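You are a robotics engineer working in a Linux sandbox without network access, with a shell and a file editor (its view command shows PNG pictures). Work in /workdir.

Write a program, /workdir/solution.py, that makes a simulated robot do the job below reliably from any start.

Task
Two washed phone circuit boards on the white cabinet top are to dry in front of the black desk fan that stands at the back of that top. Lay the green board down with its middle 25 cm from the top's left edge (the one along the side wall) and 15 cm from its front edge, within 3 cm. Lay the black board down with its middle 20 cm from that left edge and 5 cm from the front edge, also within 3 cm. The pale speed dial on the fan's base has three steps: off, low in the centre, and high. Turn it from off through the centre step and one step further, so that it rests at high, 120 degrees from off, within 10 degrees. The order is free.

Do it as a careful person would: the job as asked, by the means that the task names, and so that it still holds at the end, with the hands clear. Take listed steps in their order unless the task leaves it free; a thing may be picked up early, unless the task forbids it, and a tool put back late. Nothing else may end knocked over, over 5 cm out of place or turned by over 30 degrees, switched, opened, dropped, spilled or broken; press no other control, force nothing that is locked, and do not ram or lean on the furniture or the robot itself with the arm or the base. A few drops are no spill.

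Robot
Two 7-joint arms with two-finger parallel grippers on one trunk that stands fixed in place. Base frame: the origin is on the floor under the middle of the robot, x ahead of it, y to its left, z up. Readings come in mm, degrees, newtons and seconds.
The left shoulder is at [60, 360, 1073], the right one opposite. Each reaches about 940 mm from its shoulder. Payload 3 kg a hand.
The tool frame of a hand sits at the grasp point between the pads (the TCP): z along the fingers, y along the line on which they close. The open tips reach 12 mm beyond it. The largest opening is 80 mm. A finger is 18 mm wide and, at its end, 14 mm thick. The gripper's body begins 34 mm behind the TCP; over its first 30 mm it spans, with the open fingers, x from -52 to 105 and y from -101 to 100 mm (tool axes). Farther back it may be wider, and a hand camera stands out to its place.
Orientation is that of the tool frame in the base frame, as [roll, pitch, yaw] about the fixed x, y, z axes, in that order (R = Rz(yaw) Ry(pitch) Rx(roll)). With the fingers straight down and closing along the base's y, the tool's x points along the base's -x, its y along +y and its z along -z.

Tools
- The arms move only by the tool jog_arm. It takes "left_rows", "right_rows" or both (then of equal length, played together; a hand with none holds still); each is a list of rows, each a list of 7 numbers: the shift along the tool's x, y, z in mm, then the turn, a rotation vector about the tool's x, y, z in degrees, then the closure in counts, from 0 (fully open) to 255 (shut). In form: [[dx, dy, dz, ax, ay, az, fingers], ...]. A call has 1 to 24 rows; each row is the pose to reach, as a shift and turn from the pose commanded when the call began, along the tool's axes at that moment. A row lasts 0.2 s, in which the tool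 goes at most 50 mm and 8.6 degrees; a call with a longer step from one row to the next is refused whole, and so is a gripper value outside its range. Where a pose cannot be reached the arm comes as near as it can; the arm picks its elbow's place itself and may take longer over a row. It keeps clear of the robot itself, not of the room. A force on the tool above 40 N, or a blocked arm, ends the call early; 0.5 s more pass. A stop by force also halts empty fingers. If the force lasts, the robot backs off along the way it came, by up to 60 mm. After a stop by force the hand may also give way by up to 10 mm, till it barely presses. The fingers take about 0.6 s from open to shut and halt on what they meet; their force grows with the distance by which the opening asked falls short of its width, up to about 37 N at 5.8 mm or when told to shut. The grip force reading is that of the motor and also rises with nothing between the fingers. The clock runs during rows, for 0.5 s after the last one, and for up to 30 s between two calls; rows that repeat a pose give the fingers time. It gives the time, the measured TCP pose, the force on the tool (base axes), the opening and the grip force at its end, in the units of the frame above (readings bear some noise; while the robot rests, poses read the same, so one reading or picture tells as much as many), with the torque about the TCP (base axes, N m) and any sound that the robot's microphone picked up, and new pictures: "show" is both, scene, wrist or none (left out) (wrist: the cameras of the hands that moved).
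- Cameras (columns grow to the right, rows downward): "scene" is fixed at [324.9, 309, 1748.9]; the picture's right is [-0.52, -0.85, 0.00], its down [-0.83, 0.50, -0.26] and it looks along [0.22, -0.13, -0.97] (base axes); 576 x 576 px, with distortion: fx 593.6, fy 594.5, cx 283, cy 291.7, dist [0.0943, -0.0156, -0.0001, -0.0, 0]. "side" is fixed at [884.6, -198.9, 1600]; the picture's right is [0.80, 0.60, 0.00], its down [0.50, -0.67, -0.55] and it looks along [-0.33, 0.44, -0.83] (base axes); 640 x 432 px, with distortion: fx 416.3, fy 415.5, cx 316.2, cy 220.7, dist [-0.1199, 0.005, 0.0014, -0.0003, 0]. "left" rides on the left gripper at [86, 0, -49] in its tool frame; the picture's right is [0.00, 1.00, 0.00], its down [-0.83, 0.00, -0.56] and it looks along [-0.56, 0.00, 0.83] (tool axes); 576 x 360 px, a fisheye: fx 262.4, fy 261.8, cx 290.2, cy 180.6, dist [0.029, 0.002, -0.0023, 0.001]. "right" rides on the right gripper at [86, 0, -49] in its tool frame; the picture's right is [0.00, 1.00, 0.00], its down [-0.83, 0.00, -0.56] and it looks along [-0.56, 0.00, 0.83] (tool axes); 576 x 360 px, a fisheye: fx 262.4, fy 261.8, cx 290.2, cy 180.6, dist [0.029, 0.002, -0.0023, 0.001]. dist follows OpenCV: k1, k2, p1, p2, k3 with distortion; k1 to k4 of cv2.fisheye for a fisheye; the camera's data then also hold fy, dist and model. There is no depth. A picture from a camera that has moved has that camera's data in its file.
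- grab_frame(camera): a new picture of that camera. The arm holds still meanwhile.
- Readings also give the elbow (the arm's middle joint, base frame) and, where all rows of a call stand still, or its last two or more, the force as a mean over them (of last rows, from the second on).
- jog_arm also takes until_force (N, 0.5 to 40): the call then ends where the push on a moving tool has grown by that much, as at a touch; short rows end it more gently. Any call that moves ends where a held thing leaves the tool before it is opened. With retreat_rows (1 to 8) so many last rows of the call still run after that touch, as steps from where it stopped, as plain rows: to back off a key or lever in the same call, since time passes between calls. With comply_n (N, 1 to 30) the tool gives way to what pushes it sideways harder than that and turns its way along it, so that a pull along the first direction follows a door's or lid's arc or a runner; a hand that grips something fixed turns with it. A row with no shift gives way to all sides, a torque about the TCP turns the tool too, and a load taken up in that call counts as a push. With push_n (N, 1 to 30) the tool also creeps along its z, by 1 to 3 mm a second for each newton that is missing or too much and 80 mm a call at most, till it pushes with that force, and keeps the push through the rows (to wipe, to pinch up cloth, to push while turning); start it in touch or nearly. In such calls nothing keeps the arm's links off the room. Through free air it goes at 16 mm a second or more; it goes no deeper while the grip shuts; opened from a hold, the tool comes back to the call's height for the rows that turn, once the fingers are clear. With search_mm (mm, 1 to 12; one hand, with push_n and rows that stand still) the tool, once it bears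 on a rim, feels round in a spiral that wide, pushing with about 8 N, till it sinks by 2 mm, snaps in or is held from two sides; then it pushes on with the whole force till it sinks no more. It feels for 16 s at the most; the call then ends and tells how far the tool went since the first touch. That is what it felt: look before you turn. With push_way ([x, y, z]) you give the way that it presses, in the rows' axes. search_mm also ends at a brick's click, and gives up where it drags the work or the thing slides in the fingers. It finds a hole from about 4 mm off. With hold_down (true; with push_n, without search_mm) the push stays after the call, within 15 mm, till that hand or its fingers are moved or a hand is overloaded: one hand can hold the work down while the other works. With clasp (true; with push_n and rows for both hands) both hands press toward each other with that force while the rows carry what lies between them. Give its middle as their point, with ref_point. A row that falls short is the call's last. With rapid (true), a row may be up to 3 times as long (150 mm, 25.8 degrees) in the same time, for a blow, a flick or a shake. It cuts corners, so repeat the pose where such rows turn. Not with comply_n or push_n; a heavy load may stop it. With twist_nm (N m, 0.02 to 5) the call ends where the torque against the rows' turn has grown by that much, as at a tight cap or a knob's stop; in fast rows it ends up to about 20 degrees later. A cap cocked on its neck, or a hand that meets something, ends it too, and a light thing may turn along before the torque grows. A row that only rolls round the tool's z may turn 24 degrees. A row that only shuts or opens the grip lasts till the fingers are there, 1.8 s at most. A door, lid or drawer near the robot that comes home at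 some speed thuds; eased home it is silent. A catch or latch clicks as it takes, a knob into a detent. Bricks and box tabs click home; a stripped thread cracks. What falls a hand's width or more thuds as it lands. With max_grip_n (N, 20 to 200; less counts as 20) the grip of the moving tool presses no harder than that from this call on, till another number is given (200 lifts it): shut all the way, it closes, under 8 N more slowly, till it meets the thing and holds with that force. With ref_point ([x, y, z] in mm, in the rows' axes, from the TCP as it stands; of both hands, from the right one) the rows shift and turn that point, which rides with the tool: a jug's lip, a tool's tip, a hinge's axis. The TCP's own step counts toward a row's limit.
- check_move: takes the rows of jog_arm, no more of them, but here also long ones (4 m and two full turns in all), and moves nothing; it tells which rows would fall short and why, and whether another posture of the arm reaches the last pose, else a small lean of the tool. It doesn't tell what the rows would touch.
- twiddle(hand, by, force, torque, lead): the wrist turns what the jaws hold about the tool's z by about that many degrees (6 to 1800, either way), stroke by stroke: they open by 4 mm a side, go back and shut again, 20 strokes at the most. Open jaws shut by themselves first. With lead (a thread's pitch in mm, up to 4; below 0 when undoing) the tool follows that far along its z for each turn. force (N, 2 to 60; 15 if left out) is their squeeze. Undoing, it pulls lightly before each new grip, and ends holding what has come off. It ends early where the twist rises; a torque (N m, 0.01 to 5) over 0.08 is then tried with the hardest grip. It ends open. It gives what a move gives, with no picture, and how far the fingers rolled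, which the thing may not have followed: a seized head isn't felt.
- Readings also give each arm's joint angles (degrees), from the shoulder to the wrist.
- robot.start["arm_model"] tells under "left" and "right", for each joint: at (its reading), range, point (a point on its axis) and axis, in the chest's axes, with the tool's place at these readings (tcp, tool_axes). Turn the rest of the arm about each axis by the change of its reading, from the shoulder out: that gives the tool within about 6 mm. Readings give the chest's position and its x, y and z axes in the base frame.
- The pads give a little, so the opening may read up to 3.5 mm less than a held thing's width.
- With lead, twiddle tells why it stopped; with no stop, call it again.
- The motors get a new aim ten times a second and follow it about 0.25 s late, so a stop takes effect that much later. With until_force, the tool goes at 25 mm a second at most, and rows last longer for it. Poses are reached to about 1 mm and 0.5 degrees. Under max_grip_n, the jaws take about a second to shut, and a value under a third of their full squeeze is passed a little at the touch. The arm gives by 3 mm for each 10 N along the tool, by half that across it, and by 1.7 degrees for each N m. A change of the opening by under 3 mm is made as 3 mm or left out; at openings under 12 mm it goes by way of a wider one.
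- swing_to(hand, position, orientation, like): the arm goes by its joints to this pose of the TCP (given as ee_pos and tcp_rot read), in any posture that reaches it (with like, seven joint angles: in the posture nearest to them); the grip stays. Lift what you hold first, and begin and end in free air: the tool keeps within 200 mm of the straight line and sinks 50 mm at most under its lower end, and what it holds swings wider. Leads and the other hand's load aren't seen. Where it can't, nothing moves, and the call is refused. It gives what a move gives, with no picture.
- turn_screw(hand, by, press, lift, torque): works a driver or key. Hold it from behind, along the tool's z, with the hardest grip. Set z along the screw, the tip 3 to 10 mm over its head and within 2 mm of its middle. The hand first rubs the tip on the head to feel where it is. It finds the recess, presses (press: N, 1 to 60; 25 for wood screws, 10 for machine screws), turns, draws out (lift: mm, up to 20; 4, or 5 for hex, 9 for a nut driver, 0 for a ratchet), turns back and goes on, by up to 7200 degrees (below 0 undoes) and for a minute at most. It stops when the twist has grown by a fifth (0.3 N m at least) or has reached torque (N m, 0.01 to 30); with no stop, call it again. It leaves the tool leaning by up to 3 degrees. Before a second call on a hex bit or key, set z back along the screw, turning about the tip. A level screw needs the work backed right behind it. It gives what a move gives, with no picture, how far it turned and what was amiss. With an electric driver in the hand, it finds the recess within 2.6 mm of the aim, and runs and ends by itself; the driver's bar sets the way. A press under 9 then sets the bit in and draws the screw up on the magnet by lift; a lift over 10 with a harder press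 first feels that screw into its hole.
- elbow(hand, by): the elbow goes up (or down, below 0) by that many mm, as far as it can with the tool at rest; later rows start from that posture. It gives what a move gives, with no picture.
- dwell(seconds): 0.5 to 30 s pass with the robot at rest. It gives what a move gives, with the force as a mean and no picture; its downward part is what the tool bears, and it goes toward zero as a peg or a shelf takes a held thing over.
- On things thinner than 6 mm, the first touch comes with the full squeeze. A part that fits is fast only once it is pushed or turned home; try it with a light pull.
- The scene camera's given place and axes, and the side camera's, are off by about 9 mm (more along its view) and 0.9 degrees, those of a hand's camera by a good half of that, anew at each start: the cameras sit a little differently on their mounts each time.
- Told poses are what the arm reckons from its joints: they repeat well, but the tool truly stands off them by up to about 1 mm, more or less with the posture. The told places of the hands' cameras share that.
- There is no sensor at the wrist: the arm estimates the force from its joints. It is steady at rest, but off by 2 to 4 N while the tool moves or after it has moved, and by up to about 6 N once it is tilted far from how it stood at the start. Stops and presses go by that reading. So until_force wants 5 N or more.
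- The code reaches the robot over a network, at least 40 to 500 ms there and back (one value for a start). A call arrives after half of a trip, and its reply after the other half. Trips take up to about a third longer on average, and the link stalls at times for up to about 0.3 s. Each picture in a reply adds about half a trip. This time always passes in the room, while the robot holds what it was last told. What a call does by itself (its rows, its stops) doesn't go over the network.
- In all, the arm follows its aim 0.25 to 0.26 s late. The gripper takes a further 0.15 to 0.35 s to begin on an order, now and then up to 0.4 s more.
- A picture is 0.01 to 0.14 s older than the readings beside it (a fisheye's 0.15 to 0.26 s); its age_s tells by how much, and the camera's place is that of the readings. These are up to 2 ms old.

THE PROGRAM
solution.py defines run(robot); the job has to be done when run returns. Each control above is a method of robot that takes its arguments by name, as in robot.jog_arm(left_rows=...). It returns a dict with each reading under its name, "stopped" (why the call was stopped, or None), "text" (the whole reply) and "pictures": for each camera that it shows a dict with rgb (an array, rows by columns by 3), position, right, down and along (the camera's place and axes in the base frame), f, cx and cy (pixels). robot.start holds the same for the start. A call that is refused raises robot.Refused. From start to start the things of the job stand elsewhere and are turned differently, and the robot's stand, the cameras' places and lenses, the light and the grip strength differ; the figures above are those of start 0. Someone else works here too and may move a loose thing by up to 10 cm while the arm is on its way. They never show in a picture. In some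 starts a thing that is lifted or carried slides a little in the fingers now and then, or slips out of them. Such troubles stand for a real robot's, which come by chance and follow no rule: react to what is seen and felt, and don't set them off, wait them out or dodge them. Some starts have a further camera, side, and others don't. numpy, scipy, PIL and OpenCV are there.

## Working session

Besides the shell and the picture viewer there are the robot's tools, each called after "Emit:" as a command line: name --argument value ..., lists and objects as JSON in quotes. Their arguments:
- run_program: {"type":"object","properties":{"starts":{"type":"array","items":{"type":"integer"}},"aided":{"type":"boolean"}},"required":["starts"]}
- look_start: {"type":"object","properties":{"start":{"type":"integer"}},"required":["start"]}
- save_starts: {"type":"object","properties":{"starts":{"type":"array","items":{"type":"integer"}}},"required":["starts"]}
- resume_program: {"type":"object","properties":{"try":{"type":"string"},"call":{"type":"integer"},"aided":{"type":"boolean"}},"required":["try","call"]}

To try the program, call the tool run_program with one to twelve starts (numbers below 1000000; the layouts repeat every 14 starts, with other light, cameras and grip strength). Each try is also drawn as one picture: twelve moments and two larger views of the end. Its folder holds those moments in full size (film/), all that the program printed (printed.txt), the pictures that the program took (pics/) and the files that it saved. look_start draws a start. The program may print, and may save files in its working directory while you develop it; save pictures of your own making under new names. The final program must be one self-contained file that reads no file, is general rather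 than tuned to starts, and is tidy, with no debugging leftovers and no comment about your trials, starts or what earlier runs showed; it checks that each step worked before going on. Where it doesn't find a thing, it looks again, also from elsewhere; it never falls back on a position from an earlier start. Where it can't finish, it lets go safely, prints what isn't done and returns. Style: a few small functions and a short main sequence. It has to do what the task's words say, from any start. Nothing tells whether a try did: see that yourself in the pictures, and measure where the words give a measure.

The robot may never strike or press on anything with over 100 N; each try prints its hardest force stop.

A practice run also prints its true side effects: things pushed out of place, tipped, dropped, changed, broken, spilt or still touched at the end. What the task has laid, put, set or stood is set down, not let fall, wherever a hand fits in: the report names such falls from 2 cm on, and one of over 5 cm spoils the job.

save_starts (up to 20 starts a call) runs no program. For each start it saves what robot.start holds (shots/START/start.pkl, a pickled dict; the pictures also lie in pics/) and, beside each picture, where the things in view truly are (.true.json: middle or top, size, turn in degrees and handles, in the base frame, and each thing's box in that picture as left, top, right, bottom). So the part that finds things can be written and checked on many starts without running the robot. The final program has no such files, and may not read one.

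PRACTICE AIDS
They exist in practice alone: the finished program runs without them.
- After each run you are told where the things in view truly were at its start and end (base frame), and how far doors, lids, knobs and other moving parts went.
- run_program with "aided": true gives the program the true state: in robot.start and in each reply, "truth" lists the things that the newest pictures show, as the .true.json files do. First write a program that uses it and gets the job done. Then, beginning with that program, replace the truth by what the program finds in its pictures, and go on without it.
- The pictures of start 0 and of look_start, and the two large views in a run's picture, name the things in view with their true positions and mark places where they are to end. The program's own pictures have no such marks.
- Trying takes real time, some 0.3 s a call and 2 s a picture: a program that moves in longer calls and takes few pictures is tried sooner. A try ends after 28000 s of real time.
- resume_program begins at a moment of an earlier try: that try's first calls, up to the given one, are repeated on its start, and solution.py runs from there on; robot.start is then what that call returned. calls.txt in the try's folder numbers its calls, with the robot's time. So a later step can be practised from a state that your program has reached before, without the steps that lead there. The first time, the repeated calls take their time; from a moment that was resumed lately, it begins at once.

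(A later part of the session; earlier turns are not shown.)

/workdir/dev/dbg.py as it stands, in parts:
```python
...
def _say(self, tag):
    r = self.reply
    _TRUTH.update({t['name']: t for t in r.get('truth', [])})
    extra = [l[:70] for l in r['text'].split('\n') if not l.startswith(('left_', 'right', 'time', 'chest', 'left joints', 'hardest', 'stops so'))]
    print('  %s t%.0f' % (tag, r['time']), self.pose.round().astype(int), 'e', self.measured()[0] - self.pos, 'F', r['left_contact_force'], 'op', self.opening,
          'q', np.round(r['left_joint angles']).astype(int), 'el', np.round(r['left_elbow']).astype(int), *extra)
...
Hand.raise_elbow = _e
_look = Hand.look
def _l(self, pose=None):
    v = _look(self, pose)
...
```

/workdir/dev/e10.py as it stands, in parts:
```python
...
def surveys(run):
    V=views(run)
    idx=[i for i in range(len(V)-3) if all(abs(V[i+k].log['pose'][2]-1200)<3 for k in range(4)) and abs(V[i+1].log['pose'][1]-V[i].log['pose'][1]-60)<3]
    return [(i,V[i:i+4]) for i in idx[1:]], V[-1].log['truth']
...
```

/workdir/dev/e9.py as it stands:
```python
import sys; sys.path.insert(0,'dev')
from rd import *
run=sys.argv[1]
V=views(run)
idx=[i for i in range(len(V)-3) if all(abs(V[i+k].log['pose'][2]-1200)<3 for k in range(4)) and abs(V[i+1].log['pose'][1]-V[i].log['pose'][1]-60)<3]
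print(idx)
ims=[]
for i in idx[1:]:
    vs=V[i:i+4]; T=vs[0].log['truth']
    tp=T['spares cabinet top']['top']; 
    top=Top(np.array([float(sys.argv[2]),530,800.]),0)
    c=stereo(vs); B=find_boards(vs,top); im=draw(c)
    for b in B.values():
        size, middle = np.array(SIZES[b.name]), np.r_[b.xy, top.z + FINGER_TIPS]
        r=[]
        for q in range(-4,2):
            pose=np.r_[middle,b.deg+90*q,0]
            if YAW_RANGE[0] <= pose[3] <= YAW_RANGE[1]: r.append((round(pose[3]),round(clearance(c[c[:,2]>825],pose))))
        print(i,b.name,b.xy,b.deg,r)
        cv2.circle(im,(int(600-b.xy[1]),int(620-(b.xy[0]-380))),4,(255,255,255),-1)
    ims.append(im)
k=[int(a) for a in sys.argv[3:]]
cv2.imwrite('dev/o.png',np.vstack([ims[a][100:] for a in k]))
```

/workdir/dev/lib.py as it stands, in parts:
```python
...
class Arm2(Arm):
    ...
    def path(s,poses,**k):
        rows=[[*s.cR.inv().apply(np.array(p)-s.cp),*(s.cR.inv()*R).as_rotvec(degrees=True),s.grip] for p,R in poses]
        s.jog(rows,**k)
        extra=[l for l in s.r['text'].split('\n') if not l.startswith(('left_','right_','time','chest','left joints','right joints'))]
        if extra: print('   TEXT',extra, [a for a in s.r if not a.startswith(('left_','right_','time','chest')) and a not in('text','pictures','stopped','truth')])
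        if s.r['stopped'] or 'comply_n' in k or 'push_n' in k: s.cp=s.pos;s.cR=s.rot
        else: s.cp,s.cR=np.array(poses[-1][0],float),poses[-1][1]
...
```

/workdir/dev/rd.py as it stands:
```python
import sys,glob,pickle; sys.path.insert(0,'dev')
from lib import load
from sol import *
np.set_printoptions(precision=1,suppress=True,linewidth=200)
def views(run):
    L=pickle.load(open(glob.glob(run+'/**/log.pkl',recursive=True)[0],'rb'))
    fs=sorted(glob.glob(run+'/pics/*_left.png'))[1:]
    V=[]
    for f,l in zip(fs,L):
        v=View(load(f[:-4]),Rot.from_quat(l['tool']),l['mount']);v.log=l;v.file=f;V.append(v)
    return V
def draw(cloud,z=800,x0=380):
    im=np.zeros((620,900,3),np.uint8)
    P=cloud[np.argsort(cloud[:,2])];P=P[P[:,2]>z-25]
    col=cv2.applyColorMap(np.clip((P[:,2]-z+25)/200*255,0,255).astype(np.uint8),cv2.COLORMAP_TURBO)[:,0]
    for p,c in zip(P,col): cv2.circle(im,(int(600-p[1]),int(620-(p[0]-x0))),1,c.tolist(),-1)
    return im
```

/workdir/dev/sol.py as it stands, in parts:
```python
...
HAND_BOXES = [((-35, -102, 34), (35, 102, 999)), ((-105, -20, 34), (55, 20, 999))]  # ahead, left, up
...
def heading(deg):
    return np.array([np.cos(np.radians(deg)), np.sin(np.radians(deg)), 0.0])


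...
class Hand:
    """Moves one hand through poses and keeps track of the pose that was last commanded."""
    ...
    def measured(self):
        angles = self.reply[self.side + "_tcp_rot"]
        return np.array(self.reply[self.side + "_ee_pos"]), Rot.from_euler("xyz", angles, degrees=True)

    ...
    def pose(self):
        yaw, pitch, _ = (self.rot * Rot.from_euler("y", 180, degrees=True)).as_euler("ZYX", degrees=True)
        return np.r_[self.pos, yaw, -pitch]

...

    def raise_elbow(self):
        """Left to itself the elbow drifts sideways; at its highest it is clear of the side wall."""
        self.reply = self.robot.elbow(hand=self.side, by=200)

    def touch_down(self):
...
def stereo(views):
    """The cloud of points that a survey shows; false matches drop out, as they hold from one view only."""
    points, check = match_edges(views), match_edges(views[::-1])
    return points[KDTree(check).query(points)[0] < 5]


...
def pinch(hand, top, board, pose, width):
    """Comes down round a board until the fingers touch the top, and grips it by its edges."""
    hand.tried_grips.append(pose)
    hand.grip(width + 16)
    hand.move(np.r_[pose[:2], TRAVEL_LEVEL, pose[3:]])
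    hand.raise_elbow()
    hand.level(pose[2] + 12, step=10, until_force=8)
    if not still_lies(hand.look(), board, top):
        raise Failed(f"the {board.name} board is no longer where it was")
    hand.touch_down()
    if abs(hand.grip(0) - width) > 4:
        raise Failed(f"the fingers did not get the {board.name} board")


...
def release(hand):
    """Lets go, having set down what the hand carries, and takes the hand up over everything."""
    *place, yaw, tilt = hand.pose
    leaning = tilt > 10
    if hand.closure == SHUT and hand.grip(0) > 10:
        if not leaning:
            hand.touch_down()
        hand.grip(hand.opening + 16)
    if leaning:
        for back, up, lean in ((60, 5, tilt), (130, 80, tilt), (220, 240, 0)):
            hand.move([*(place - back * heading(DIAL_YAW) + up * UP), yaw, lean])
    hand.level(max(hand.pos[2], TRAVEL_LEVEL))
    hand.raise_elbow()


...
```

Emit:
resume_program --try "012_start7" --call 133 --aided true

```text
start 7: the program ran to its end; ended at 373 s after 21 calls; force stops 0; side effects: none; picture: runs/013_start7/film.png
truly, at the start (base frame, mm): water-damaged green board middle [648.0, 173.0, 802.0], turned -94.0 degrees; spares cabinet top top [600.0, 190.0, 800.0], turned -90.0 degrees; water-damaged black board middle [544.0, 136.0, 802.0], turned 175.0 degrees; desk fan speed dial middle [787.0, 353.0, 847.0], turned to 0.0 degrees (shut 0.0, open 120.0); spray bottle trigger middle [568.0, 484.0, 1025.0], turned to -0.0 degrees (shut 0.0, open 20.0); flux remover spray middle [580.0, 450.0, 935.0], turned -70.0 degrees; bath start key middle [679.0, -26.0, 850.0], slid to -0.0 (shut 0.0, open 2.0); clear beaker middle [545.0, -95.0, 853.0], turned -90.0 degrees; bath lid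 middle [758.0, 0.0, 915.0], turned to -0.0 degrees (shut 0.0, open 105.0); grey tool pot middle [650.0, -110.0, 840.0], turned -90.0 degrees; ultrasonic bath middle [752.0, 0.0, 855.0], turned -90.0 degrees; antistatic brush middle [468.0, -1.0, 804.0], turned -86.0 degrees; blue opening pick middle [579.0, -214.0, 750.0], turned -100.0 degrees; blue opening pick middle [619.0, -214.0, 750.0], turned -95.0 degrees; blue opening pick middle [538.0, -215.0, 750.0], turned -81.0 degrees; desk fan vanes middle [815.0, 360.0, 1065.0], turned to 0.0 degrees (shut 0.0, open 180.0)
truly, at the end (base frame, mm): water-damaged green board middle [598.0, 278.0, 802.0], turned 44.0 degrees; spares cabinet top top [600.0, 190.0, 800.0], turned -90.0 degrees; water-damaged black board middle [497.0, 330.0, 802.0], turned -165.0 degrees; desk fan speed dial middle [787.0, 353.0, 847.0], turned to 120.0 degrees (shut 0.0, open 120.0); spray bottle trigger middle [568.0, 484.0, 1025.0], turned to -0.0 degrees (shut 0.0, open 20.0); flux remover spray middle [580.0, 450.0, 935.0], turned -70.0 degrees; desk fan vanes middle [815.0, 360.0, 1065.0], turned to 408093.7 degrees (shut 0.0, open 180.0); desk fan middle [855.0, 371.0, 999.0], turned -75.0 degrees; yellow microfibre cloth middle [774.0, 182.0, 801.0], its own corners [[701.0, 252.0, 804.0], [705.0, 115.0, 801.0], [842.0, 114.0, 804.0], [839.0, 252.0, 801.0]], 100% lying open; warmer switch middle [537.0, -436.0, 783.0], slid to -0.0 (shut 0.0, open 16.0); clear beaker middle [545.0, -95.0, 853.0], turned -90.0 degrees; antistatic brush middle [468.0, -1.0, 804.0], turned -86.0 degrees; screen warmer middle [620.0, -370.0, 785.0], turned -90.0 degrees; blue opening pick middle [538.0, -215.0, 750.0], turned -81.0 degrees; bath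 lid middle [758.0, 0.0, 915.0], turned to -0.0 degrees (shut 0.0, open 105.0); bath start key middle [679.0, -26.0, 850.0], slid to -0.0 (shut 0.0, open 2.0)
truly, parts that move: desk fan speed dial turns from 0 (shut) to 120 (open) degrees: 0 at the start, 0 to 120 on the way, 120 at the end; spray bottle trigger turns from 0 (shut) to 20 (open) degrees: -0 at the start, -0 to -0 on the way, -0 at the end; bath start key slides from 0 (shut) to 2 (open) mm: -0 at the start, -0 to -0 on the way, -0 at the end; bath lid turns from 0 (shut) to 105 (open) degrees: -0 at the start, -0 to -0 on the way, -0 at the end; desk fan vanes turns from 0 (shut) to 180 (open) degrees: 0 at the start, 0 to 408094 on the way, 408094 at the end; warmer switch slides from 0 (shut) to 16 (open) mm: -0 at the start, -0 to -0 on the way, -0 at the end; batteries drawer slides from 0 (shut) to 340 (open) mm: 0 at the start, 0 to 0 on the way, 0 at the end; dial turns from 0 (shut) to 355 (open) degrees: 0 at the start, 0 to 0 on the way, 0 at the end
```

```bash
cd /workdir && cat dev/sol.py dev/dbg.py > solution.py; grep '^  [JS0] ' runs/013_start7/dbg.txt | sed -e 's/ F \[.*\] op [0-9.]*//' | cut -c1-190
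```

```text
  0 t325 [ 672  247 1050   40    0] e [0. 0. 0.] q [ 34  15 -26 103   8  63  46] el [ 209  303 1358] left hand out of reach, approached as far as the arm can: row 1
  S t327 [ 672  247 1050   40    0] e [-0.1  0.   0.5] q [ 10  14   0 103   0  63  51] el [ 213  332 1360]
  J t330 [ 489  170 1200    0    0] e [0.  0.  0.4] q [ 17 -17   6 118   2  79  23] el [  44  355 1399]
  J t332 [ 489  300 1200    0    0] e [ 0.2  0.2 -0.9] q [ 11 -23  -3 124  -1  79   9] el [  14  373 1396]
  J t334 [ 440  230 1200    0    0] e [ 0.1  0.8 -0.1] q [ 14 -29   4 128   2  80  17] el [ -19  375 1390]
  J t339 [ 540  120 1050 -150    0] e [ 0.1 -0.2 -0.1] q [  32   -1   -6  123    0   58 -123] el [ 131  325 1390]
  S t341 [ 540  120 1050 -150    0] e [0.  0.1 0. ] q [  32   -1   -6  123    0   58 -123] el [ 131  325 1390]
  J t342 [ 540  120 1000 -150    0] e [ 0.4  0.  -0.3] q [  32    3   -6  126    0   51 -124] el [ 147  315 1384]
  J t344 [ 520  230 1000 -150    0] e [ 0.3 -0.4 -0.1] q [  26   -7  -10  138   -2   49 -133] el [ 106  354 1396]
  J t350 [ 520  230 1000   15    0] e [ 0.5 -0.4  0. ] q [ 16  -6   0 138   0  49  31] el [ 104  347 1396]
  J t351 [ 520  230 1000   15    0] e [ 0.6 -0.2  0. ] q [ 16  -6   0 138   0  49  31] el [ 104  347 1396]
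  J t353 [ 500  330 1000   15    0] e [ 0.5  0.1 -0.2] q [ 10 -13  -6 144  -2  48  20] el [  71  367 1399]
  J t354 [ 500  330 1050   15    0] e [ 0.2 -0.1 -0.2] q [ 10 -17  -6 140  -2  56  20] el [  47  371 1399]
  S t356 [ 500  330 1050   15    0] e [ 0.4 -0.3 -0.5] q [  4 -17   0 140   0  56  19] el [  47  360 1399]
  S t357 [ 500  330 1050   15    0] e [0.  0.2 0.1] q [  4 -17   0 140   0  56  19] el [  47  361 1399]
  J t360 [ 540  120 1050   75    0] e [ 0.1 -0.3  0. ] q [  8  -1  18 123   0  58 102] el [ 130  324 1390]
  S t362 [ 540  120 1050   75    0] e [ 0.   0.  -0.1] q [  8  -1  18 123   0  58 101] el [ 130  324 1390]
  J t364 [540 120 900  75   0] e [ 0.1 -0.2 -0.5] q [ 10  14  17 130  -6  38 106] el [ 204  311 1362]
  J t366 [520 230 900  75   0] e [-0.4 -0.1  0.1] q [  2   5  13 142  -2  34  92] el [ 166  337 1381]
  J t369 [520 230 900  15   0] e [-0.4 -0.6  0.1] q [  0   5  16 142  -2  34  33] el [ 166  338 1381]
  J t371 [500 330 900  15   0] e [-0.7  0.7  0.2] q [ -7   0  10 149   0  32  19] el [ 139  354 1390]
  J t373 [ 500  330 1050   15    0] e [-0.9 -0.3  0.3] q [ -6 -17   9 140   3  57  16] el [  45  345 1399]
```

```bash
cd /workdir && python3 - <<'E'
p='dev/sol.py'; s=open(p).read()
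def rep(a,b,n=1):
    global s
    assert s.count(a)==n,(a,s.count(a)); s=s.replace(a,b)
rep('''    def raise_elbow(self):
        """Left to itself the elbow drifts sideways; at its highest it is clear of the side wall."""
        self.reply = self.robot.elbow(hand=self.side, by=200)
''','''    def square_elbow(self):
        """The elbow drifts toward the side wall; in free air this sets it back over the line of the arm."""
        pos, rot, q = (list(self.reply[f"{self.side}_{name}"]) for name in ("ee_pos", "tcp_rot", "joint angles"))
        like = [q[0] + q[2], q[1], 0, q[3], 0, q[5], q[6]]
        self.reply = self.robot.swing_to(hand=self.side, position=pos, orientation=rot, like=like)
        self.pos, self.rot = self.measured()

    def raise_elbow(self):
        """Checks the elbow's drift while the tool has to stay where it is."""
        self.reply = self.robot.elbow(hand=self.side, by=200)
''')
rep("""TRAVEL_LEVEL, pose[3:]])
    hand.raise_elbow()""","""TRAVEL_LEVEL, pose[3:]])
    hand.square_elbow()""")
rep("""TRAVEL_LEVEL))
    hand.raise_elbow()""","""TRAVEL_LEVEL))
    hand.square_elbow()""")
open(p,'w').write(s)
p='dev/dbg.py'; s=open(p).read()
rep("_look = Hand.look\n","""_sq = Hand.square_elbow
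def _s(self):
    _sq(self); _say(self, 'S')
Hand.square_elbow = _s
_look = Hand.look
""")
open(p,'w').write(s)
E
cat dev/sol.py dev/dbg.py > solution.py
grep ' 45\] e' runs/012_start6/dbg.txt | cut -c1-175 | head -14
```

```text
  J t187 [709 252 935  52  45] e [-0.1 -0.2  0.5] F [1.1, -0.3, 1.5] op 55.1 q [  5  25  13 110 -70  51 118] el [ 266  323 1324]
  J t188 [752 307 860  52  45] e [ 0.4 -0.8  0.6] F [-0.2, 2.2, 2.8] op 55.1 q [ 14  37  -5 103 -69  39 119] el [ 310  306 1275]
  J t191 [787 352 855  52  45] e [ 0.5 -0.8  0.5] F [0.4, 3.9, -0.2] op 55.1 q [ 10  42  -6  96 -68  36 114] el [ 329  322 1254]
  J t193 [787 352 855  64  45] e [ 0.2 -1.6  0.8] F [1.0, 3.8, -0.1] op 55.1 q [ 11  44  -4  91 -60  47 116] el [ 335  312 1242]
  J t197 [787 352 855  64  45] e [-0.7 -0.6  0.8] F [-1.5, 5.0, 0.6] op 30.9 q [ 11  44  -4  91 -60  47 116] el [ 335  313 1243]
  J t199 [786 353 855  40  45] e [-0.3 -1.1  0.9] F [-2.6, 3.5, 2.7] op 30.9 q [  9  40  -8  99 -77  25 112] el [ 325  329 1261]
  J t202 [786 353 855  40  45] e [-0.3 -1.1  0.9] F [1.6, 3.2, 2.8] op 55.1 q [  9  40  -8  99 -77  25 112] el [ 325  329 1261]
  J t204 [787 352 855  64  45] e [ 0.8 -0.9  0.8] F [1.3, 3.7, -1.4] op 55.1 q [ 12  44  -6  91 -59  46 116] el [ 335  310 1242]
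  J t208 [787 352 855  64  45] e [-0.2  0.1  0.7] F [-2.2, 3.5, -0.2] op 31.7 q [ 12  44  -6  91 -60  46 116] el [ 335  310 1242]
  J t210 [786 353 855  40  45] e [ 0.4 -0.5  0.8] F [1.5, 3.5, 0.3] op 31.7 q [ 10  40  -9  99 -77  25 112] el [ 325  326 1260]
  J t213 [786 353 855  40  45] e [ 0.5 -0.6  0.8] F [1.5, 2.0, 0.4] op 55.6 q [ 10  40  -9  99 -77  25 112] el [ 325  326 1260]
  J t214 [787 352 855  64  45] e [ 0.4 -1.2  0.4] F [0.5, 1.9, 0.5] op 55.6 q [ 12  44  -6  91 -58  46 115] el [ 335  308 1241]
  J t218 [787 352 855  64  45] e [-0.3 -0.3  0.5] F [-2.6, 3.1, 1.4] op 31.5 q [ 12  44  -6  91 -58  46 115] el [ 335  309 1242]
  J t221 [786 353 855  40  45] e [ 0.3 -0.9  0.5] F [1.9, 5.0, 0.2] op 31.5 q [ 11  41 -10  99 -76  24 112] el [ 325  325 1260] heard: click
```

Emit:
run_program --starts '[9,10,11,12,13]' --aided true

```text
start 9: the program ran to its end; ended at 346 s after 170 calls; force stops 0; side effects: none; picture: runs/014_start9/film.png
truly, at the start (base frame, mm): water-damaged green board middle [607.0, 75.0, 802.0], turned 114.0 degrees; spares cabinet top top [600.0, 190.0, 800.0], turned -90.0 degrees; water-damaged black board middle [502.0, 113.0, 802.0], turned -145.0 degrees; desk fan speed dial middle [787.0, 353.0, 847.0], turned to 0.0 degrees (shut 0.0, open 120.0); bath lid middle [758.0, 0.0, 915.0], turned to -0.0 degrees (shut 0.0, open 105.0); spray bottle trigger middle [567.0, 484.0, 1025.0], turned to -0.0 degrees (shut 0.0, open 20.0); flux remover spray middle [580.0, 450.0, 935.0], turned -70.0 degrees; bath start key middle [679.0, -26.0, 850.0], slid to -0.0 (shut 0.0, open 2.0); ultrasonic bath middle [752.0, 0.0, 855.0], turned -90.0 degrees; grey tool pot middle [650.0, -110.0, 840.0], turned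 -90.0 degrees; clear beaker middle [545.0, -95.0, 853.0], turned -90.0 degrees; antistatic brush middle [468.0, -1.0, 804.0], turned -86.0 degrees; yellow microfibre cloth middle [774.0, 182.0, 801.0], its own corners [[701.0, 252.0, 804.0], [705.0, 115.0, 801.0], [842.0, 115.0, 804.0], [839.0, 252.0, 801.0]], 100% lying open; ultrasonic bath plug middle [1013.0, -70.0, 950.0], turned -90.0 degrees; spare charging board middle [890.0, -314.0, 1010.0], turned -91.0 degrees; dial middle [900.0, 165.0, 848.0], turned to 0.0 degrees (shut 0.0, open 355.0)
truly, at the end (base frame, mm): water-damaged green board middle [596.0, 281.0, 802.0], turned -135.0 degrees; spares cabinet top top [600.0, 190.0, 800.0], turned -90.0 degrees; water-damaged black board middle [496.0, 332.0, 802.0], turned -145.0 degrees; desk fan speed dial middle [787.0, 353.0, 847.0], turned to 120.0 degrees (shut 0.0, open 120.0); spray bottle trigger middle [567.0, 484.0, 1025.0], turned to -0.0 degrees (shut 0.0, open 20.0); desk fan vanes middle [814.0, 361.0, 1065.0], turned to 272356.2 degrees (shut 0.0, open 180.0); bath lid middle [758.0, 0.0, 915.0], turned to -0.0 degrees (shut 0.0, open 105.0); warmer switch middle [537.0, -436.0, 783.0], slid to -0.0 (shut 0.0, open 16.0); clear beaker middle [545.0, -95.0, 853.0], turned -90.0 degrees; bath start key middle [679.0, -26.0, 850.0], slid to -0.0 (shut 0.0, open 2.0); antistatic brush middle [468.0, -1.0, 804.0], turned -86.0 degrees; screen warmer middle [620.0, -370.0, 785.0], turned -90.0 degrees; flux remover spray middle [580.0, 450.0, 935.0], turned -70.0 degrees; blue opening pick middle [538.0, -215.0, 750.0], turned -81.0 degrees
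truly, parts that move: desk fan speed dial turns from 0 (shut) to 120 (open) degrees: 0 at the start, 0 to 120 on the way, 120 at the end; bath lid turns from 0 (shut) to 105 (open) degrees: -0 at the start, -0 to -0 on the way, -0 at the end; spray bottle trigger turns from 0 (shut) to 20 (open) degrees: -0 at the start, -0 to -0 on the way, -0 at the end; bath start key slides from 0 (shut) to 2 (open) mm: -0 at the start, -0 to -0 on the way, -0 at the end; dial turns from 0 (shut) to 355 (open) degrees: 0 at the start, 0 to 0 on the way, 0 at the end; desk fan vanes turns from 0 (shut) to 180 (open) degrees: 0 at the start, 0 to 272356 on the way, 272356 at the end; warmer switch slides from 0 (shut) to 16 (open) mm: -0 at the start, -0 to -0 on the way, -0 at the end; batteries drawer slides from 0 (shut) to 340 (open) mm: 0 at the start, 0 to 0 on the way, 0 at the end

start 10: the program ran to its end; ended at 325 s after 160 calls; force stops 0; side effects: none; picture: runs/014_start10/film.png
truly, at the start (base frame, mm): water-damaged green board middle [653.0, 126.0, 802.0], turned 56.0 degrees; spares cabinet top top [600.0, 190.0, 800.0], turned -90.0 degrees; water-damaged black board middle [555.0, 129.0, 802.0], turned 55.0 degrees; desk fan speed dial middle [787.0, 353.0, 847.0], turned to 0.0 degrees (shut 0.0, open 120.0); bath start key middle [679.0, -26.0, 850.0], slid to -0.0 (shut 0.0, open 2.0); bath lid middle [758.0, 0.0, 915.0], turned to -0.0 degrees (shut 0.0, open 105.0); grey tool pot middle [650.0, -110.0, 840.0], turned -90.0 degrees; spray bottle trigger middle [567.0, 484.0, 1025.0], turned to -0.0 degrees (shut 0.0, open 20.0); clear beaker middle [545.0, -95.0, 853.0], turned -90.0 degrees; ultrasonic bath middle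 [752.0, 0.0, 855.0], turned -90.0 degrees; flux remover spray middle [580.0, 450.0, 935.0], turned -70.0 degrees; antistatic brush middle [468.0, -1.0, 804.0], turned -86.0 degrees; blue opening pick middle [619.0, -214.0, 750.0], turned -95.0 degrees; blue opening pick middle [579.0, -214.0, 750.0], turned -100.0 degrees; blue opening pick middle [538.0, -215.0, 750.0], turned -81.0 degrees; batteries drawer middle [614.0, 8.0, 677.0], slid to 0.0 (shut 0.0, open 340.0)
truly, at the end (base frame, mm): water-damaged green board middle [597.0, 280.0, 802.0], turned 55.0 degrees; spares cabinet top top [600.0, 190.0, 800.0], turned -90.0 degrees; water-damaged black board middle [497.0, 331.0, 802.0], turned 55.0 degrees; desk fan speed dial middle [787.0, 353.0, 847.0], turned to 120.0 degrees (shut 0.0, open 120.0); spray bottle trigger middle [567.0, 484.0, 1025.0], turned to -0.0 degrees (shut 0.0, open 20.0); desk fan vanes middle [815.0, 360.0, 1065.0], turned to 258541.2 degrees (shut 0.0, open 180.0); bath lid middle [759.0, -1.0, 915.0], turned to -0.0 degrees (shut 0.0, open 105.0); warmer switch middle [537.0, -436.0, 783.0], slid to -0.0 (shut 0.0, open 16.0); bath start key middle [680.0, -26.0, 850.0], slid to -0.0 (shut 0.0, open 2.0); clear beaker middle [545.0, -95.0, 853.0], turned -90.0 degrees; antistatic brush middle [468.0, -1.0, 804.0], turned -86.0 degrees; screen warmer middle [620.0, -370.0, 785.0], turned -90.0 degrees; blue opening pick middle [538.0, -215.0, 750.0], turned -81.0 degrees; flux remover spray middle [580.0, 450.0, 935.0], turned -70.0 degrees
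truly, parts that move: desk fan speed dial turns from 0 (shut) to 120 (open) degrees: 0 at the start, 0 to 120 on the way, 120 at the end; bath start key slides from 0 (shut) to 2 (open) mm: -0 at the start, -0 to -0 on the way, -0 at the end; bath lid turns from 0 (shut) to 105 (open) degrees: -0 at the start, -0 to -0 on the way, -0 at the end; spray bottle trigger turns from 0 (shut) to 20 (open) degrees: -0 at the start, -0 to -0 on the way, -0 at the end; batteries drawer slides from 0 (shut) to 340 (open) mm: 0 at the start, 0 to 0 on the way, 0 at the end; desk fan vanes turns from 0 (shut) to 180 (open) degrees: 0 at the start, 0 to 258541 on the way, 258541 at the end; warmer switch slides from 0 (shut) to 16 (open) mm: -0 at the start, -0 to -0 on the way, -0 at the end; dial turns from 0 (shut) to 355 (open) degrees: 0 at the start, 0 to 0 on the way, 0 at the end

start 11: the program ran to its end; ended at 332 s after 144 calls; force stops 0; side effects: none; picture: runs/014_start11/film.png
truly, at the start (base frame, mm): water-damaged green board middle [620.0, 120.0, 802.0], turned -90.0 degrees; spares cabinet top top [600.0, 190.0, 800.0], turned -90.0 degrees; water-damaged black board middle [549.0, 89.0, 802.0], turned 121.0 degrees; desk fan speed dial middle [787.0, 353.0, 847.0], turned to 0.0 degrees (shut 0.0, open 120.0); flux remover spray middle [580.0, 450.0, 935.0], turned -70.0 degrees; clear beaker middle [545.0, -95.0, 853.0], turned -90.0 degrees; antistatic brush middle [468.0, -1.0, 804.0], turned -86.0 degrees; desk fan vanes middle [815.0, 360.0, 1065.0], turned to 0.0 degrees (shut 0.0, open 180.0); grey tool pot middle [650.0, -110.0, 840.0], turned -90.0 degrees; bath start key middle [679.0, -26.0, 850.0], slid to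 -0.0 (shut 0.0, open 2.0); desk fan middle [855.0, 371.0, 999.0], turned -75.0 degrees; bath lid middle [758.0, 0.0, 915.0], turned to -0.0 degrees (shut 0.0, open 105.0); blue opening pick middle [538.0, -215.0, 750.0], turned -81.0 degrees; yellow microfibre cloth middle [774.0, 182.0, 801.0], its own corners [[701.0, 252.0, 804.0], [705.0, 115.0, 801.0], [842.0, 114.0, 804.0], [839.0, 252.0, 801.0]], 100% lying open; blue opening pick middle [579.0, -214.0, 750.0], turned -100.0 degrees; ultrasonic bath middle [752.0, 0.0, 855.0], turned -90.0 degrees
truly, at the end (base frame, mm): water-damaged green board middle [597.0, 282.0, 802.0], turned 45.0 degrees; spares cabinet top top [600.0, 190.0, 800.0], turned -90.0 degrees; water-damaged black board middle [500.0, 333.0, 802.0], turned -165.0 degrees; desk fan speed dial middle [787.0, 353.0, 847.0], turned to 120.0 degrees (shut 0.0, open 120.0); spray bottle trigger middle [568.0, 484.0, 1025.0], turned to -0.0 degrees (shut 0.0, open 20.0); desk fan vanes middle [815.0, 360.0, 1065.0], turned to 317016.6 degrees (shut 0.0, open 180.0); bath lid middle [758.0, 0.0, 915.0], turned to -0.0 degrees (shut 0.0, open 105.0); warmer switch middle [537.0, -436.0, 783.0], slid to -0.0 (shut 0.0, open 16.0); bath start key middle [679.0, -26.0, 850.0], slid to -0.0 (shut 0.0, open 2.0); clear beaker middle [545.0, -95.0, 853.0], turned -90.0 degrees; antistatic brush middle [468.0, -1.0, 804.0], turned -86.0 degrees; screen warmer middle [620.0, -370.0, 785.0], turned -90.0 degrees; flux remover spray middle [580.0, 450.0, 935.0], turned -70.0 degrees; blue opening pick middle [538.0, -215.0, 750.0], turned -81.0 degrees; ultrasonic bath middle [752.0, 0.0, 855.0], turned -90.0 degrees
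truly, parts that move: desk fan speed dial turns from 0 (shut) to 120 (open) degrees: 0 at the start, 0 to 120 on the way, 120 at the end; desk fan vanes turns from 0 (shut) to 180 (open) degrees: 0 at the start, 0 to 317017 on the way, 317017 at the end; bath start key slides from 0 (shut) to 2 (open) mm: -0 at the start, -0 to -0 on the way, -0 at the end; bath lid turns from 0 (shut) to 105 (open) degrees: -0 at the start, -0 to -0 on the way, -0 at the end; warmer switch slides from 0 (shut) to 16 (open) mm: -0 at the start, -0 to -0 on the way, -0 at the end; spray bottle trigger turns from 0 (shut) to 20 (open) degrees: -0 at the start, -0 to -0 on the way, -0 at the end; batteries drawer slides from 0 (shut) to 340 (open) mm: 0 at the start, 0 to 0 on the way, 0 at the end; dial turns from 0 (shut) to 355 (open) degrees: 0 at the start, 0 to 0 on the way, 0 at the end

start 12: the program ran to its end; ended at 276 s after 144 calls; force stops 0; side effects: none; picture: runs/014_start12/film.png
truly, at the start (base frame, mm): water-damaged green board middle [660.0, 153.0, 802.0], turned 18.0 degrees; spares cabinet top top [600.0, 190.0, 800.0], turned -90.0 degrees; water-damaged black board middle [536.0, 145.0, 802.0], turned 173.0 degrees; desk fan speed dial middle [787.0, 353.0, 847.0], turned to 0.0 degrees (shut 0.0, open 120.0); spray bottle trigger middle [567.0, 484.0, 1025.0], turned to -0.0 degrees (shut 0.0, open 20.0); flux remover spray middle [580.0, 450.0, 935.0], turned -70.0 degrees; clear beaker middle [545.0, -95.0, 853.0], turned -90.0 degrees; antistatic brush middle [468.0, -1.0, 804.0], turned -86.0 degrees; bath start key middle [679.0, -26.0, 850.0], slid to -0.0 (shut 0.0, open 2.0); grey tool pot middle [650.0, -110.0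, 840.0], turned -90.0 degrees; bath lid middle [758.0, 0.0, 915.0], turned to -0.0 degrees (shut 0.0, open 105.0); ultrasonic bath middle [752.0, 0.0, 855.0], turned -90.0 degrees; desk fan vanes middle [815.0, 360.0, 1065.0], turned to 0.0 degrees (shut 0.0, open 180.0); blue opening pick middle [538.0, -215.0, 750.0], turned -81.0 degrees; blue opening pick middle [579.0, -214.0, 750.0], turned -100.0 degrees; blue opening pick middle [619.0, -214.0, 750.0], turned -95.0 degrees
truly, at the end (base frame, mm): water-damaged green board middle [596.0, 283.0, 802.0], turned 45.0 degrees; spares cabinet top top [600.0, 190.0, 800.0], turned -90.0 degrees; water-damaged black board middle [495.0, 334.0, 802.0], turned -155.0 degrees; desk fan speed dial middle [787.0, 353.0, 847.0], turned to 120.0 degrees (shut 0.0, open 120.0); spray bottle trigger middle [567.0, 484.0, 1025.0], turned to -0.0 degrees (shut 0.0, open 20.0); desk fan vanes middle [814.0, 360.0, 1065.0], turned to 264301.2 degrees (shut 0.0, open 180.0); bath lid middle [758.0, 0.0, 915.0], turned to -0.0 degrees (shut 0.0, open 105.0); warmer switch middle [537.0, -436.0, 783.0], slid to -0.0 (shut 0.0, open 16.0); clear beaker middle [545.0, -95.0, 853.0], turned -90.0 degrees; bath start key middle [679.0, -26.0, 850.0], slid to -0.0 (shut 0.0, open 2.0); antistatic brush middle [468.0, -1.0, 804.0], turned -86.0 degrees; screen warmer middle [620.0, -370.0, 785.0], turned -90.0 degrees; flux remover spray middle [580.0, 450.0, 935.0], turned -70.0 degrees; blue opening pick middle [538.0, -215.0, 750.0], turned -81.0 degrees
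truly, parts that move: desk fan speed dial turns from 0 (shut) to 120 (open) degrees: 0 at the start, 0 to 120 on the way, 120 at the end; spray bottle trigger turns from 0 (shut) to 20 (open) degrees: -0 at the start, -0 to -0 on the way, -0 at the end; bath start key slides from 0 (shut) to 2 (open) mm: -0 at the start, -0 to -0 on the way, -0 at the end; bath lid turns from 0 (shut) to 105 (open) degrees: -0 at the start, -0 to -0 on the way, -0 at the end; desk fan vanes turns from 0 (shut) to 180 (open) degrees: 0 at the start, 0 to 264301 on the way, 264301 at the end; warmer switch slides from 0 (shut) to 16 (open) mm: -0 at the start, -0 to -0 on the way, -0 at the end; batteries drawer slides from 0 (shut) to 340 (open) mm: 0 at the start, 0 to 0 on the way, 0 at the end; dial turns from 0 (shut) to 355 (open) degrees: 0 at the start, 0 to 0 on the way, 0 at the end

start 13: the program ran to its end; ended at 361 s after 160 calls; force stops 0; side effects: none; picture: runs/014_start13/film.png
truly, at the start (base frame, mm): water-damaged green board middle [651.0, 116.0, 802.0], turned -8.0 degrees; spares cabinet top top [600.0, 190.0, 800.0], turned -90.0 degrees; water-damaged black board middle [495.0, 150.0, 802.0], turned 9.0 degrees; desk fan speed dial middle [787.0, 353.0, 847.0], turned to 0.0 degrees (shut 0.0, open 120.0); spray bottle trigger middle [568.0, 484.0, 1025.0], turned to -0.0 degrees (shut 0.0, open 20.0); clear beaker middle [545.0, -95.0, 853.0], turned -90.0 degrees; bath start key middle [679.0, -26.0, 850.0], slid to -0.0 (shut 0.0, open 2.0); flux remover spray middle [580.0, 450.0, 935.0], turned -70.0 degrees; antistatic brush middle [468.0, -1.0, 804.0], turned -86.0 degrees; bath lid middle [758.0, 0.0, 915.0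], turned to -0.0 degrees (shut 0.0, open 105.0); grey tool pot middle [650.0, -110.0, 840.0], turned -90.0 degrees; ultrasonic bath middle [752.0, 0.0, 855.0], turned -90.0 degrees; blue opening pick middle [538.0, -215.0, 750.0], turned -81.0 degrees; blue opening pick middle [579.0, -214.0, 750.0], turned -100.0 degrees; batteries drawer middle [614.0, 8.0, 677.0], slid to 0.0 (shut 0.0, open 340.0); yellow microfibre cloth middle [774.0, 182.0, 801.0], its own corners [[701.0, 252.0, 804.0], [705.0, 115.0, 801.0], [842.0, 114.0, 804.0], [839.0, 252.0, 801.0]], 100% lying open
truly, at the end (base frame, mm): water-damaged green board middle [596.0, 280.0, 802.0], turned -36.0 degrees; spares cabinet top top [600.0, 190.0, 800.0], turned -90.0 degrees; water-damaged black board middle [495.0, 329.0, 802.0], turned 15.0 degrees; desk fan speed dial middle [787.0, 353.0, 847.0], turned to 120.0 degrees (shut 0.0, open 120.0); spray bottle trigger middle [568.0, 484.0, 1025.0], turned to -0.0 degrees (shut 0.0, open 20.0); desk fan vanes middle [814.0, 360.0, 1065.0], turned to 305852.1 degrees (shut 0.0, open 180.0); bath lid middle [758.0, 0.0, 915.0], turned to -0.0 degrees (shut 0.0, open 105.0); warmer switch middle [537.0, -436.0, 783.0], slid to -0.0 (shut 0.0, open 16.0); clear beaker middle [545.0, -95.0, 853.0], turned -90.0 degrees; bath start key middle [679.0, -26.0, 850.0], slid to -0.0 (shut 0.0, open 2.0); antistatic brush middle [468.0, -1.0, 804.0], turned -86.0 degrees; screen warmer middle [620.0, -370.0, 785.0], turned -90.0 degrees; blue opening pick middle [538.0, -215.0, 750.0], turned -81.0 degrees; flux remover spray middle [580.0, 450.0, 935.0], turned -70.0 degrees
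truly, parts that move: desk fan speed dial turns from 0 (shut) to 120 (open) degrees: 0 at the start, 0 to 120 on the way, 120 at the end; spray bottle trigger turns from 0 (shut) to 20 (open) degrees: -0 at the start, -0 to -0 on the way, -0 at the end; bath start key slides from 0 (shut) to 2 (open) mm: -0 at the start, -0 to -0 on the way, -0 at the end; bath lid turns from 0 (shut) to 105 (open) degrees: -0 at the start, -0 to -0 on the way, -0 at the end; batteries drawer slides from 0 (shut) to 340 (open) mm: 0 at the start, 0 to 0 on the way, 0 at the end; warmer switch slides from 0 (shut) to 16 (open) mm: -0 at the start, -0 to -0 on the way, -0 at the end; desk fan vanes turns from 0 (shut) to 180 (open) degrees: 0 at the start, 0 to 305852 on the way, 305852 at the end; dial turns from 0 (shut) to 355 (open) degrees: 0 at the start, 0 to 0 on the way, 0 at the end
```

```bash
cd /workdir; python3 dev/sm.py 'runs/014_start*' | cut -c1-260; awk '/choose_grip/{n++} n==3' runs/014_start10/dbg.txt | head -16 | cut -c1-150
```

```text
014_start9 ely<=441 q7<=114 z799.9 
    grip(501,111 y35 w44 room40) to y35 room42 T812 T812 
    grip(606,74 y-66 w38 room24) to y-45 room39 T812 STOP:: the held thing left the tool 
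    grip(599,87 y-66 w38 room32) to y45 room39 T812 T812 STOP:: the arm was blocked (forearm LEANT on something, up to 36 N stop LEANT on something, up to 15 N K(788.6,353.7,24) K(787.6,354.2,18) click click K(788.1,352.7,72) K(788.1,353.7,72) Fdial6
014_start10 ely<=387 q7<=112 z803.1 
    grip(554,129 y-35 w65 room49) to y15 room43 < the black board is no longer where it was.> 
    grip(576,199 y56 w44 room43) to y55 room45 T812 T812 
    grip(653,126 y56 w38 room22) to y55 room46 T812 T812 K(788.4,353.2,21) K(787.4,353.7,18) click click K(787.9,352.7,72) K(787.9,353.2,72) Fdial7
014_start11 ely<=390 q7<=113 z802.4 
    grip(548,89 y-58 w44 room38) to y15 room40 T813 T812 
    grip(620,133 y-90 w38 room34) to y45 room39 T812 T812 K(787.8,354.7,21) K(787.8,354.2,18) click click K(787.8,354.2,69) K(787.8,353.7,72) Fdial7
014_start12 ely<=369 q7<=113 z799.6 
    grip(535,143 y-6 w44 room46) to y25 room40 T812 T812 
    grip(660,153 y-72 w60 room40) to y-45 room41 T813 T814 K(787.8,353.6,21) K(787.8,354.6,18) click click K(788.3,354.6,72) K(787.8,353.6,69) Fdial4
014_start13 ely<=396 q7<=115 z800.7 
    grip(493,148 y9 w44 room42) to y15 room40 < the black board is no longer where it was.> 
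    grip(534,85 y7 w44 room47) to y15 room44 T811 T811 
    grip(648,107 y-97 w60 room17) to y-125 room35 T811 T811 K(786.0,352.0,21) K(786.0,352.0,18) click click K(785.5,351.5,75) K(786.0,351.5,72) Fdial6
  [choose_grip 0.0s] ((array([653.8, 126.2, 812.1,  56. ,   0. ]), np.float64(38.0)), np.float64(22.75527838935404))
  [choose_route 0.1s] (array([597.4, 280.7, 812.1,  55. ,   0. ]), np.float64(46.71933705986835))
  J t157 [ 532  106 1201    0    0] e [ 0.8  0.  -0.4] F [-0.1, -0.4, 0.5] op 54.3 q [ 16  -5  12 105   1  80  28] el [ 107  329 1395]
  J t159 [ 654  126 1050   56    0] e [ 0.9 -0.3 -0.7] F [1.1, 0.0, -0.6] op 54.3 q [ 15  17   7 100  -2  63  79] el [ 221  306 1352]
  S t160 [ 655  126 1050   56    0] e [0. 0. 0.] F [-0.1, -0.7, 0.4] op 54.3 q [ 20  16   2 100  -1  63  78] el [ 218  301 1353]
  J t170 [655 126 824  56   0] e [-0.1 -0.3 -0.4] F [0.6, -1.0, 0.9] op 54.3 q [ 20  35   1 107  -1  38  78] el [ 294  272 1283]
  J t173 [655 126 812  56   0] e [0. 0. 0.] F [2.3, -0.2, 1.4] op 54.3 q [ 20  37   1 106  -1  37  78] el [ 298  270 1277] stopped in row 8 (left hand
  J t176 [655 126 812  56   0] e [ 0.  -0.1  0. ] F [2.4, -0.2, 1.4] op 38.1 q [ 20  37   1 106  -1  37  78] el [ 298  270 1277]
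  J t177 [654 126 829  56   0] e [ 0.1 -0.2  0. ] F [1.3, -0.5, -1.7] op 38.1 q [ 20  35   1 107  -1  38  78] el [ 291  272 1286]
  E t178 [654 126 829  56   0] e [ 0.1 -0.1 -0.2] F [1.3, -0.5, -1.7] op 38.1 q [ 20  35   1 107  -1  38  78] el [ 291  272 1286] left hand out of rea
  J t180 [626 203 829  56   0] e [-0.7  0.1  0.2] F [0.0, -0.5, -0.3] op 38.1 q [ 15  28   0 119   0  33  72] el [ 273  302 1314]
  E t180 [626 203 829  56   0] e [-0.7  0.   0. ] F [0.1, -0.5, -0.2] op 38.1 q [ 15  28   0 119   0  33  72] el [ 273  302 1314] left hand out of rea
  J t182 [626 203 829  55   0] e [-0.7 -0.1  0. ] F [0.2, -1.0, 0.3] op 38.1 q [ 15  28   0 119   0  33  71] el [ 273  302 1314]
  E t182 [626 203 829  55   0] e [-0.7 -0.1  0. ] F [0.3, -1.1, 0.3] op 38.1 q [ 15  28   0 119   0  33  71] el [ 273  302 1314] left hand out of reac
  J t184 [597 281 829  55   0] e [-0.2 -0.1  0.1] F [1.5, -1.0, 0.5] op 38.1 q [  9  23  -1 129   1  29  63] el [ 255  329 1333]
  E t185 [597 281 829  55   0] e [-0.3 -0.2  0. ] F [1.5, -0.9, 0.5] op 38.1 q [  9  23  -1 129   1  29  63] el [ 255  329 1333] left hand out of reac
```

```bash
cd /workdir && awk '/choose_grip/{n++} n==3' runs/014_start9/dbg.txt | sed -e 's/ e \[.*\] F/ F/' -e 's/left hand out of reach.*row 1//' | head -27 | cut -c1-330; python3 dev/e9.py runs/014_start10 450 2 | grep green; python3 - <<'E'
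import sys; sys.path.insert(0,'dev')
from rd import *
from e10 import surveys
S,T=surveys('runs/014_start10'); i,vs=S[2]
c=stereo(vs); im=draw(c)
pose=np.array([653.8,126.2,812,56,0])
for (a0,l0,_),(a1,l1,_) in HAND_BOXES:
    P=[pose[:3]+a*heading(56)+l*heading(146) for a,l in ((a0,l0),(a0,l1),(a1,l1),(a1,l0))]
    cv2.polylines(im,[np.int32([(600-p[1],620-(p[0]-380)) for p in P])],True,(255,255,255))
im=cv2.resize(im[130:490,330:750],None,fx=1.5,fy=1.5)
V=views('runs/014_start10')
a=cv2.resize(cv2.imread(vs[0].file)[0:270,200:576],None,fx=2,fy=2,interpolation=cv2.INTER_CUBIC)
cv2.imwrite('dev/o.png',np.hstack([im,a]))
E
```

```text
  [choose_grip 0.0s] ((array([599.4,  87.8, 808.9, -66. ,   0. ]), np.float64(38.0)), np.float64(32.651520635142646))
  [choose_route 0.1s] (array([586.8, 272.9, 808.9,  45. ,   0. ]), np.float64(39.87486310974839))
  J t168 [ 530  107 1200    0    0] F [1.8, -1.2, 2.6] op 56.0 q [ 27  -5   1 106   0  80  28] el [ 107  334 1395]
  J t170 [ 599   88 1050  -66    0] F [0.9, 0.1, 3.2] op 56.0 q [ 25  11   2 108   0  61 -39] el [ 186  299 1368]
  S t171 [ 600   88 1050  -66    0] F [1.0, 0.0, 3.2] op 56.0 q [ 25  11   2 108   0  61 -39] el [ 186  299 1368]
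  J t181 [600  88 821 -66   0] F [0.7, 0.6, 1.8] op 56.0 q [ 26  31   0 115   0  34 -39] el [ 270  255 1301]
  J t183 [600  88 812 -66   0] F [1.2, -0.1, 2.8] op 56.0 q [ 26  32   0 115   0  33 -39] el [ 273  254 1296] stopped in row 7 (left hand): the force on the tool changed by as much
  J t186 [600  88 812 -66   0] F [1.2, 0.1, 2.6] op 38.1 q [ 26  32   0 115   0  33 -39] el [ 274  254 1296]
  J t188 [599  88 830 -66   0] F [-0.3, -0.6, -0.3] op 38.1 q [ 26  30   0 115   0  34 -39] el [ 266  258 1305]
  E t189 [599  88 830 -66   0] F [-0.3, -0.5, 0.0] op 38.1 q [ 26  30   0 115   0  34 -39] el [ 266  258 1305] 
  J t191 [598 185 830 -66   0] F [0.2, -1.9, 1.4] op 38.1 q [ 18  25   0 124   0  31 -48] el [ 259  295 1323]
  E t192 [598 185 830 -66   0] F [0.2, -1.9, 1.2] op 38.1 q [ 18  25   0 124   0  31 -48] el [ 259  294 1323] 
  J t196 [598 185 830  45   0] F [0.5, 1.0, 0.9] op 38.1 q [ 40  27 -21 123  18  32  50] el [ 242  245 1318]
  E t197 [598 185 830  45   0] F [0.5, 0.9, 1.2] op 38.1 q [ 40  27 -21 123  18  32  50] el [ 242  245 1319] 
  J t199 [587 273 830  45   0] F [0.7, -0.8, 1.3] op 38.1 q [ 34  24 -23 130  18  29  41] el [ 241  277 1332]
  E t200 [587 273 830  45   0] F [0.7, -0.9, 1.4] op 38.1 q [ 34  24 -23 130  18  29  41] el [ 241  277 1332] 
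  J t202 [587 273 830  45   0] F [0.8, -1.2, 1.3] op 38.1 q [ 34  24 -23 130  18  29  41] el [ 241  277 1332]
  J t205 [587 273 812  45   0] F [0.7, -1.0, 2.8] op 38.1 q [ 33  26 -21 130  20  27  40] el [ 251  274 1324] stopped in row 11 (left hand): the force on the tool changed by as muc
  J t207 [587 273 812  45   0] F [0.4, -1.1, 2.9] op 54.2 q [ 33  26 -21 130  20  27  40] el [ 251  274 1324]
  J t209 [ 587  273 1050   45    0] F [1.0, -0.6, 0.9] op 54.2 q [ 38  -1 -28 123  -1  58  55] el [ 137  350 1390]
  S t211 [ 588  273 1051   45    0] F [1.0, -0.9, 0.7] op 54.2 q [ 38  -1 -28 123  -1  58  55] el [ 136  350 1390]
  J t214 [ 588  273 1051   45    0] F [0.9, -0.9, 0.8] op 80.1 q [ 38  -1 -28 123  -1  58  55] el [ 136  350 1390]
  J t216 [ 436  172 1200    0    0] F [-0.3, -0.5, 0.5] op 80.1 q [ 48 -27 -18 125  -8  81  34] el [  31  430 1391]
  J t217 [ 436  198 1199    0    0] F [1.4, -1.1, 0.0] op 80.1 q [ 47 -29 -19 127  -9  80  32] el [  20  441 1387] the left forearm leant on something, up to 36 N stopped in row 3 (left hand): the arm was blocked (forearm on somethin
Looking again: stopped in row 3 (left hand): the arm was blocked (forearm on something outside); the commanded pose is now the measured one.
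  J t218 [ 436  198 1199    0    0] F [0.8, -1.0, 0.6] op 80.1 q [ 47 -29 -18 127  -9  81  32] el [  21  440 1387] the left forearm leant on something, up to 15 N
  S t219 [ 437  199 1199    0    0] F [0.2, -1.5, 0.3] op 80.1 q [ 32 -27  -7 127  -4  80  26] el [   4  406 1391]
8 green [653.7 126.2] 55.5 [(-124, 0), (-34, 25), (56, 0)]
13 green [653.8 125.9] 55.5 [(-124, 0), (-34, 27), (56, 0)]
18 green [653.8 126.3] 56.0 [(-124, 23), (-34, 27), (56, 23)]
23 green [597.2 280.5] 55.0 [(-125, 41), (-35, 29), (55, 49)]
33 green [597.4 280.7] 55.0 [(-125, 41), (-35, 28), (55, 48)]
```

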